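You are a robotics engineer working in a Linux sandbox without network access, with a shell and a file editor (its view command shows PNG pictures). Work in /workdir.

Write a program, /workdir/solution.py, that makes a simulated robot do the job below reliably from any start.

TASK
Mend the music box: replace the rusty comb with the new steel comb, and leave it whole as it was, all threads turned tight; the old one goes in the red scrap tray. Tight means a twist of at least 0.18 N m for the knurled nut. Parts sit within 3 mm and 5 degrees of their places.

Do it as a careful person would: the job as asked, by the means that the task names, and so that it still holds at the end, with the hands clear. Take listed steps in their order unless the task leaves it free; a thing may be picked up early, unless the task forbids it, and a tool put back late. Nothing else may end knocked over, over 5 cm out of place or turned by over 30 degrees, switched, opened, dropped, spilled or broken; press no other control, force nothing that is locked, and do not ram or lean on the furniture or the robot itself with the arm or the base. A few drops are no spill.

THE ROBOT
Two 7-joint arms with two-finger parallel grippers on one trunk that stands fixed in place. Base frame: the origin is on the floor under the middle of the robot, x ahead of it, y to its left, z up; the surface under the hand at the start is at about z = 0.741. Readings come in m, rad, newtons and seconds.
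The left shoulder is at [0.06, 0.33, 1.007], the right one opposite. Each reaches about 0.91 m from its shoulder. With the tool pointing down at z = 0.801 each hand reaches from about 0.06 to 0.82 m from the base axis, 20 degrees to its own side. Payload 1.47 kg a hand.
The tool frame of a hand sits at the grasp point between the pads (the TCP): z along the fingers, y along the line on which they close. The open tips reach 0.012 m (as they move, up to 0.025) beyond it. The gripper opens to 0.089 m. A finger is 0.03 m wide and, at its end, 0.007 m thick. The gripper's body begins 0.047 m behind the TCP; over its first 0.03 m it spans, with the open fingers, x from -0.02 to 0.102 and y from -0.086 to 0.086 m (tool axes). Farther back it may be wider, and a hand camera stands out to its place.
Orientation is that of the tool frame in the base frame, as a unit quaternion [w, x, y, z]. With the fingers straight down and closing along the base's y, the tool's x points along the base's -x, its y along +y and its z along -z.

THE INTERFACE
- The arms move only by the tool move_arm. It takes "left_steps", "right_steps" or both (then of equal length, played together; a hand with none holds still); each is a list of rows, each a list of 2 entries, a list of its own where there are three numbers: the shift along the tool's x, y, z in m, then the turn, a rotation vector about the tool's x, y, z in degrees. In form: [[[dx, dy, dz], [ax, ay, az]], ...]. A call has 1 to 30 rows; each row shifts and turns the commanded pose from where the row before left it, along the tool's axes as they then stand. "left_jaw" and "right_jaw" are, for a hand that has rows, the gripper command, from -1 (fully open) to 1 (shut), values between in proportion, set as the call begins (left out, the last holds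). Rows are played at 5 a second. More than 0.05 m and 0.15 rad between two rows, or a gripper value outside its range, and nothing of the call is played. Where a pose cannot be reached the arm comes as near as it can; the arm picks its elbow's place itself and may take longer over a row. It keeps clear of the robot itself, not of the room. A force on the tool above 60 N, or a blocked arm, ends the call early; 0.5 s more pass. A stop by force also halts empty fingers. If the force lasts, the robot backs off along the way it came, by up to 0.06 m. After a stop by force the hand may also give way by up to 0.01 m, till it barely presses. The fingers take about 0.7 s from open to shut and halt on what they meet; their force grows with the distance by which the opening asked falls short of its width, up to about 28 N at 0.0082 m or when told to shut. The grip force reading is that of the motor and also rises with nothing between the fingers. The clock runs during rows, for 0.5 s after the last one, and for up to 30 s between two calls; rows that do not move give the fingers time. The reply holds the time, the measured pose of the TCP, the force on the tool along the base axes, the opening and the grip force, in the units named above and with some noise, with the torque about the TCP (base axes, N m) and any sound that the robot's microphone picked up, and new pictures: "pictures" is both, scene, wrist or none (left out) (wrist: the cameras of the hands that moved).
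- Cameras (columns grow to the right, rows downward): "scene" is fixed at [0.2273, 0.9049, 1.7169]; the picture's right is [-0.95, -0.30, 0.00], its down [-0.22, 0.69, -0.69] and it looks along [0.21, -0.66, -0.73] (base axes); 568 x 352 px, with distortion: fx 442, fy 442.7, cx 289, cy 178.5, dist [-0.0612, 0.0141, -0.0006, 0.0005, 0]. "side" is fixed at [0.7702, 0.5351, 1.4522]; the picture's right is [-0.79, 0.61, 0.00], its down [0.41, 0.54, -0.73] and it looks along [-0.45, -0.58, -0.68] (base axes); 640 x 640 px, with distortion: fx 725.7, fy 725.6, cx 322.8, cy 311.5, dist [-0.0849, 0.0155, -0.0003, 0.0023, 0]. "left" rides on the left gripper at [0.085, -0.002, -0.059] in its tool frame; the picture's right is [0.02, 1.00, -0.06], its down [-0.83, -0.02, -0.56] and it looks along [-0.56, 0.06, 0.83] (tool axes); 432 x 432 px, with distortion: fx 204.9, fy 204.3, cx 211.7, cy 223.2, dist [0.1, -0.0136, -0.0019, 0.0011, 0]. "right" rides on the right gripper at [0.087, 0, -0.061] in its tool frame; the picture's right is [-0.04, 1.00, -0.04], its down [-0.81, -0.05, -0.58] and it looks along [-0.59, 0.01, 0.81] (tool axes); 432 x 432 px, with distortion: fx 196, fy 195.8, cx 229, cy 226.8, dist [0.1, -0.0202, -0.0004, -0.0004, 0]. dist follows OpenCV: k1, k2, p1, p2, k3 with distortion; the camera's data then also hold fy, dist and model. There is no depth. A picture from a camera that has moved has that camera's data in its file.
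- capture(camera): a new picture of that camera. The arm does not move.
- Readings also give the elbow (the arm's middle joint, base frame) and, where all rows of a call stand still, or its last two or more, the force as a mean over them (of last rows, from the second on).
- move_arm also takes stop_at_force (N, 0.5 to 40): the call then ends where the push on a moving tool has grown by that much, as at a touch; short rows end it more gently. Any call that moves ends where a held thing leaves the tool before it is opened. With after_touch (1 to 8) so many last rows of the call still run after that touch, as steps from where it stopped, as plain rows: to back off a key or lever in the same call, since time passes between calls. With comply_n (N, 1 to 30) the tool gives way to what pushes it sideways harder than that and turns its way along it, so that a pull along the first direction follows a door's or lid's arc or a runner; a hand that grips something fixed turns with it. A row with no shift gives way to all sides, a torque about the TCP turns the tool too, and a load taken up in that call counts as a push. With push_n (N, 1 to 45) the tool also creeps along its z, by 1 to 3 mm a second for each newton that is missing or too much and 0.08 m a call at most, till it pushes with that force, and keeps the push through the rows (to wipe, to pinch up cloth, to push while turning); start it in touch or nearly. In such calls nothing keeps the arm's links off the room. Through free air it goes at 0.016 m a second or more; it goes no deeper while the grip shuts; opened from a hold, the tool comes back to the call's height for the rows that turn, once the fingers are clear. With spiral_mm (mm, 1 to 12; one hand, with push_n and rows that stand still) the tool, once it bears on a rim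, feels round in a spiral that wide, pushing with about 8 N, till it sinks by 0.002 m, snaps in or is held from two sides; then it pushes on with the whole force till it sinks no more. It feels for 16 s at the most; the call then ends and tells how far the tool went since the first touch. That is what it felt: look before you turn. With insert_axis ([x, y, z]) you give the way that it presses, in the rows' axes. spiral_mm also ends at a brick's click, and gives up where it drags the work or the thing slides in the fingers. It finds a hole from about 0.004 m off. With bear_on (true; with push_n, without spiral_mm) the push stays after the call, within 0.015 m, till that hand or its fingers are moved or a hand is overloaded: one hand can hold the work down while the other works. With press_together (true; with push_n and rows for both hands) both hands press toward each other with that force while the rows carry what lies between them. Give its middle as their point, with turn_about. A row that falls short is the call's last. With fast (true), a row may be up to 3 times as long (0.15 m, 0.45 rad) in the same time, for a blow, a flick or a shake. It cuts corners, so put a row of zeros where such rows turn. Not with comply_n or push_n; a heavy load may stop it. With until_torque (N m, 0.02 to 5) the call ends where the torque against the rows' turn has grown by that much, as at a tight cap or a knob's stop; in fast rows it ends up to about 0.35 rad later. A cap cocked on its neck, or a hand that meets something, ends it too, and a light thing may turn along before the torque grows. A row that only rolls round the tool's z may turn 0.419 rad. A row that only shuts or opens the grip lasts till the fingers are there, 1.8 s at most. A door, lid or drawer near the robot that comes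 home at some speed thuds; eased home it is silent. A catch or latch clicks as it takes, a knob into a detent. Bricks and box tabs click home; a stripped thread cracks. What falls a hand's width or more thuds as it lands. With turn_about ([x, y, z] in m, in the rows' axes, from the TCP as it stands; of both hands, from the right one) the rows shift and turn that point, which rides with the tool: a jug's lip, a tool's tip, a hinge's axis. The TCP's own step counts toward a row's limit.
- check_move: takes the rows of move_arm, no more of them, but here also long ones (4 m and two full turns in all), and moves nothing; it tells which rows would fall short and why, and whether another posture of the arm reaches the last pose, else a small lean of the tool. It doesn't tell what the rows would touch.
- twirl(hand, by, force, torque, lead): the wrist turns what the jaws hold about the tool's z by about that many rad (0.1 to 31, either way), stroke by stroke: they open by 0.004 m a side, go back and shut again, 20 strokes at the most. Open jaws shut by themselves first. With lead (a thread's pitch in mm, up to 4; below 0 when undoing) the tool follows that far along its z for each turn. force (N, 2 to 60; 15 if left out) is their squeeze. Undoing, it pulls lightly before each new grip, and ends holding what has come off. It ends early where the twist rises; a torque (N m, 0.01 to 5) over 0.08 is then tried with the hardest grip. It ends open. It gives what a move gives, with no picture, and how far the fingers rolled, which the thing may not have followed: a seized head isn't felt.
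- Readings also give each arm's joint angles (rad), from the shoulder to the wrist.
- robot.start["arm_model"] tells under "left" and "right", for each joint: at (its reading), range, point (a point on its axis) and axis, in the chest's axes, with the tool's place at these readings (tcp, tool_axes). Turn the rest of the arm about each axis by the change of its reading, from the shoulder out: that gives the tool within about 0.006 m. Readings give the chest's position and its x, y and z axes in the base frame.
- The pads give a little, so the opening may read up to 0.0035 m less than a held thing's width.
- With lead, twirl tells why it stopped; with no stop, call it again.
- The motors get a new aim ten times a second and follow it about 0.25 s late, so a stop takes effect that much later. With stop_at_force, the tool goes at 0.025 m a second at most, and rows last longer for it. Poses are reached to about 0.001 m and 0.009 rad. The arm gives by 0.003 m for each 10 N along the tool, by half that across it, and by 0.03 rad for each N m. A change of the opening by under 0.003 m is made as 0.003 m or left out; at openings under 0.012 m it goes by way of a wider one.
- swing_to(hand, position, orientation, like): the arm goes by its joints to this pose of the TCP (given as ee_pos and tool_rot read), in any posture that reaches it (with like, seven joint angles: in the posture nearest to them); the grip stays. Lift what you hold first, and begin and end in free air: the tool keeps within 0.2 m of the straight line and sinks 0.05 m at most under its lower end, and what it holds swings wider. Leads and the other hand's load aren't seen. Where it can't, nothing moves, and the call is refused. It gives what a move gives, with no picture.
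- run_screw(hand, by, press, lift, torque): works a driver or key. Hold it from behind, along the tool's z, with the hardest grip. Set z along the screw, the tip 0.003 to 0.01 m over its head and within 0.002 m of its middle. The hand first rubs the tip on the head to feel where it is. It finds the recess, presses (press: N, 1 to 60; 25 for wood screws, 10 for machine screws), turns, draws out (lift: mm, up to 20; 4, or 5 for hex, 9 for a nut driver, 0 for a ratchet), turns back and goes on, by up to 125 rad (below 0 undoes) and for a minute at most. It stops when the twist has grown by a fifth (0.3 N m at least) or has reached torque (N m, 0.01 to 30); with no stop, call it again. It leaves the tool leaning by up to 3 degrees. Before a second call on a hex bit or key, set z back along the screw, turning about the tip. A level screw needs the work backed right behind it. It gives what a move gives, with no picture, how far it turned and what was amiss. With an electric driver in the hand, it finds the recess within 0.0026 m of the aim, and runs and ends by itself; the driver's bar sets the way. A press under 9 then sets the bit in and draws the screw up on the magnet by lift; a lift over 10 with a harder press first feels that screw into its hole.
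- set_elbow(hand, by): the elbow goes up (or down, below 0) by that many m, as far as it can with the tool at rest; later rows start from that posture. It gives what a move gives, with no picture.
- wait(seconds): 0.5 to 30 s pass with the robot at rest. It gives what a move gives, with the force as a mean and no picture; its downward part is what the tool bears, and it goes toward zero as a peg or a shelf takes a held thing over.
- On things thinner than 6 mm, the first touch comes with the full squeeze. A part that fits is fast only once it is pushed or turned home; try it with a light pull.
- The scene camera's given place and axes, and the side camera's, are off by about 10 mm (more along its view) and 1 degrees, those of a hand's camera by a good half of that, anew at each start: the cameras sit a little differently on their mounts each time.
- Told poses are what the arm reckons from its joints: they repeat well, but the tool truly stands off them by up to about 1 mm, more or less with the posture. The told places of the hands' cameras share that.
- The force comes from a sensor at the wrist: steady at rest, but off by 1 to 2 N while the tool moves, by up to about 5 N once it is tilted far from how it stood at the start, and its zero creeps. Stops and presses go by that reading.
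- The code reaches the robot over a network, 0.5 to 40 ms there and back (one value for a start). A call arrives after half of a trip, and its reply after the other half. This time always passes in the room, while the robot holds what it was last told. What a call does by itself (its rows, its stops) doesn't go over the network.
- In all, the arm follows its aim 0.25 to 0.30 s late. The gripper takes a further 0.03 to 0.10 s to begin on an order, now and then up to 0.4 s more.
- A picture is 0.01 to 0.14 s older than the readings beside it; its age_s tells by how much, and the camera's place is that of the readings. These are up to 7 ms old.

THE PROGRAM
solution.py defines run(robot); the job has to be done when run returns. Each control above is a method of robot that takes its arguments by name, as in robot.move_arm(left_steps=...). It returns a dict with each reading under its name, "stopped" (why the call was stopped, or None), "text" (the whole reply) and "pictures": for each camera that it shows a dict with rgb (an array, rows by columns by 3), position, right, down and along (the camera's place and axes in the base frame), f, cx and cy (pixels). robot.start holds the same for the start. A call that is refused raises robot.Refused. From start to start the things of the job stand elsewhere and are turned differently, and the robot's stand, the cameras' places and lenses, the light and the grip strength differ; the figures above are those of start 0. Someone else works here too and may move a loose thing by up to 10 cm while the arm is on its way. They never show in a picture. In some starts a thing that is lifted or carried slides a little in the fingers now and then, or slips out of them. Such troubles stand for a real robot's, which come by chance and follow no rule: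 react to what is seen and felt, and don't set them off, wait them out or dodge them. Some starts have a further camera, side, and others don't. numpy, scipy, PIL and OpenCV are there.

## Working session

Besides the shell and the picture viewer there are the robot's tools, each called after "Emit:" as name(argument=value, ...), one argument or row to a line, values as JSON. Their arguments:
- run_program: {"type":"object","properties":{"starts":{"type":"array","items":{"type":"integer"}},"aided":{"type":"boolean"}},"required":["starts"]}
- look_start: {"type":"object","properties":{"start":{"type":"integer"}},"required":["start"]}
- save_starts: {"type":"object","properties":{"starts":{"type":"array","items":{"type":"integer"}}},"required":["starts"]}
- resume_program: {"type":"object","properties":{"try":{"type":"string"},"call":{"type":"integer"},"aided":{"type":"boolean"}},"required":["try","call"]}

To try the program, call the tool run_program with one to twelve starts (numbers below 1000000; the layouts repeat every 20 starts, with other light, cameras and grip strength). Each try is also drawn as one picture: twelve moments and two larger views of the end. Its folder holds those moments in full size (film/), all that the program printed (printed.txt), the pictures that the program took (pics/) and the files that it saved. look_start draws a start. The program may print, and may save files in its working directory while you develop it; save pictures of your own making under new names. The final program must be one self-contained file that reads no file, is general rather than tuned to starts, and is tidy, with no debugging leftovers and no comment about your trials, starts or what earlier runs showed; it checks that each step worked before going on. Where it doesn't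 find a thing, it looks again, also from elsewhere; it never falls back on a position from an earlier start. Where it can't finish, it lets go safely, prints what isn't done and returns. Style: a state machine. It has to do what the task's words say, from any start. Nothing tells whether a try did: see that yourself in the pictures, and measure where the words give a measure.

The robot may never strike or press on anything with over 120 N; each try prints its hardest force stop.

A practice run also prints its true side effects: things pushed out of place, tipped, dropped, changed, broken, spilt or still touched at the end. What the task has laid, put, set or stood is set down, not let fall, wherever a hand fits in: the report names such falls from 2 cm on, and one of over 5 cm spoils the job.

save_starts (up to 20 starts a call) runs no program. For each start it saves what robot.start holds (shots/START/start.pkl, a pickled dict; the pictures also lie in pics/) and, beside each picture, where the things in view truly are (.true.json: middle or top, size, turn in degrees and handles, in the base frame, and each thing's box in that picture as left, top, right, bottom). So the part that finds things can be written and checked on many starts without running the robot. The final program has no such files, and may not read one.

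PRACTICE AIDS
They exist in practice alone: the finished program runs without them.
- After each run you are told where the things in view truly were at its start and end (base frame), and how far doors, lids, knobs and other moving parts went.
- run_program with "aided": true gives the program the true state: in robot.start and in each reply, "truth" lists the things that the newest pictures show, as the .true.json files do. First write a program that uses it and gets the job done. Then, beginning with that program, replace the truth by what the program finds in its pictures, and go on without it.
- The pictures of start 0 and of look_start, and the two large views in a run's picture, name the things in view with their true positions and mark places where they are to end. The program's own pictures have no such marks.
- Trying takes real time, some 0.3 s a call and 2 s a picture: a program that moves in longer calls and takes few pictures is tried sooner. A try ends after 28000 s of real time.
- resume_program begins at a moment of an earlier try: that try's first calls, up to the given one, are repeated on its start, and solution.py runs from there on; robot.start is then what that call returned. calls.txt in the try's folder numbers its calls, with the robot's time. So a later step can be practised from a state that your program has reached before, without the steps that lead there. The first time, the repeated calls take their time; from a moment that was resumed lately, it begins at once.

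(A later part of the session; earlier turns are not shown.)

```bash
cd /workdir && ls -d runs/014_* && tail -5 runs/014_*/printed.txt; for d in runs/037_* runs/040_* runs/041_*; do grep -qs "is mended" $d/printed.txt $d/log.txt || echo "not mended: $d"; done; cmp runs/041_start224/prog_used.py solution.py && echo "041 ran the same code"
```

```text
runs/014_start46
steel comb onto the studs
clamp bar onto the studs
left nut onto the studs
right nut onto the studs
The music box is mended.
not mended: runs/040_start215
not mended: runs/040_start219
041 ran the same code
```

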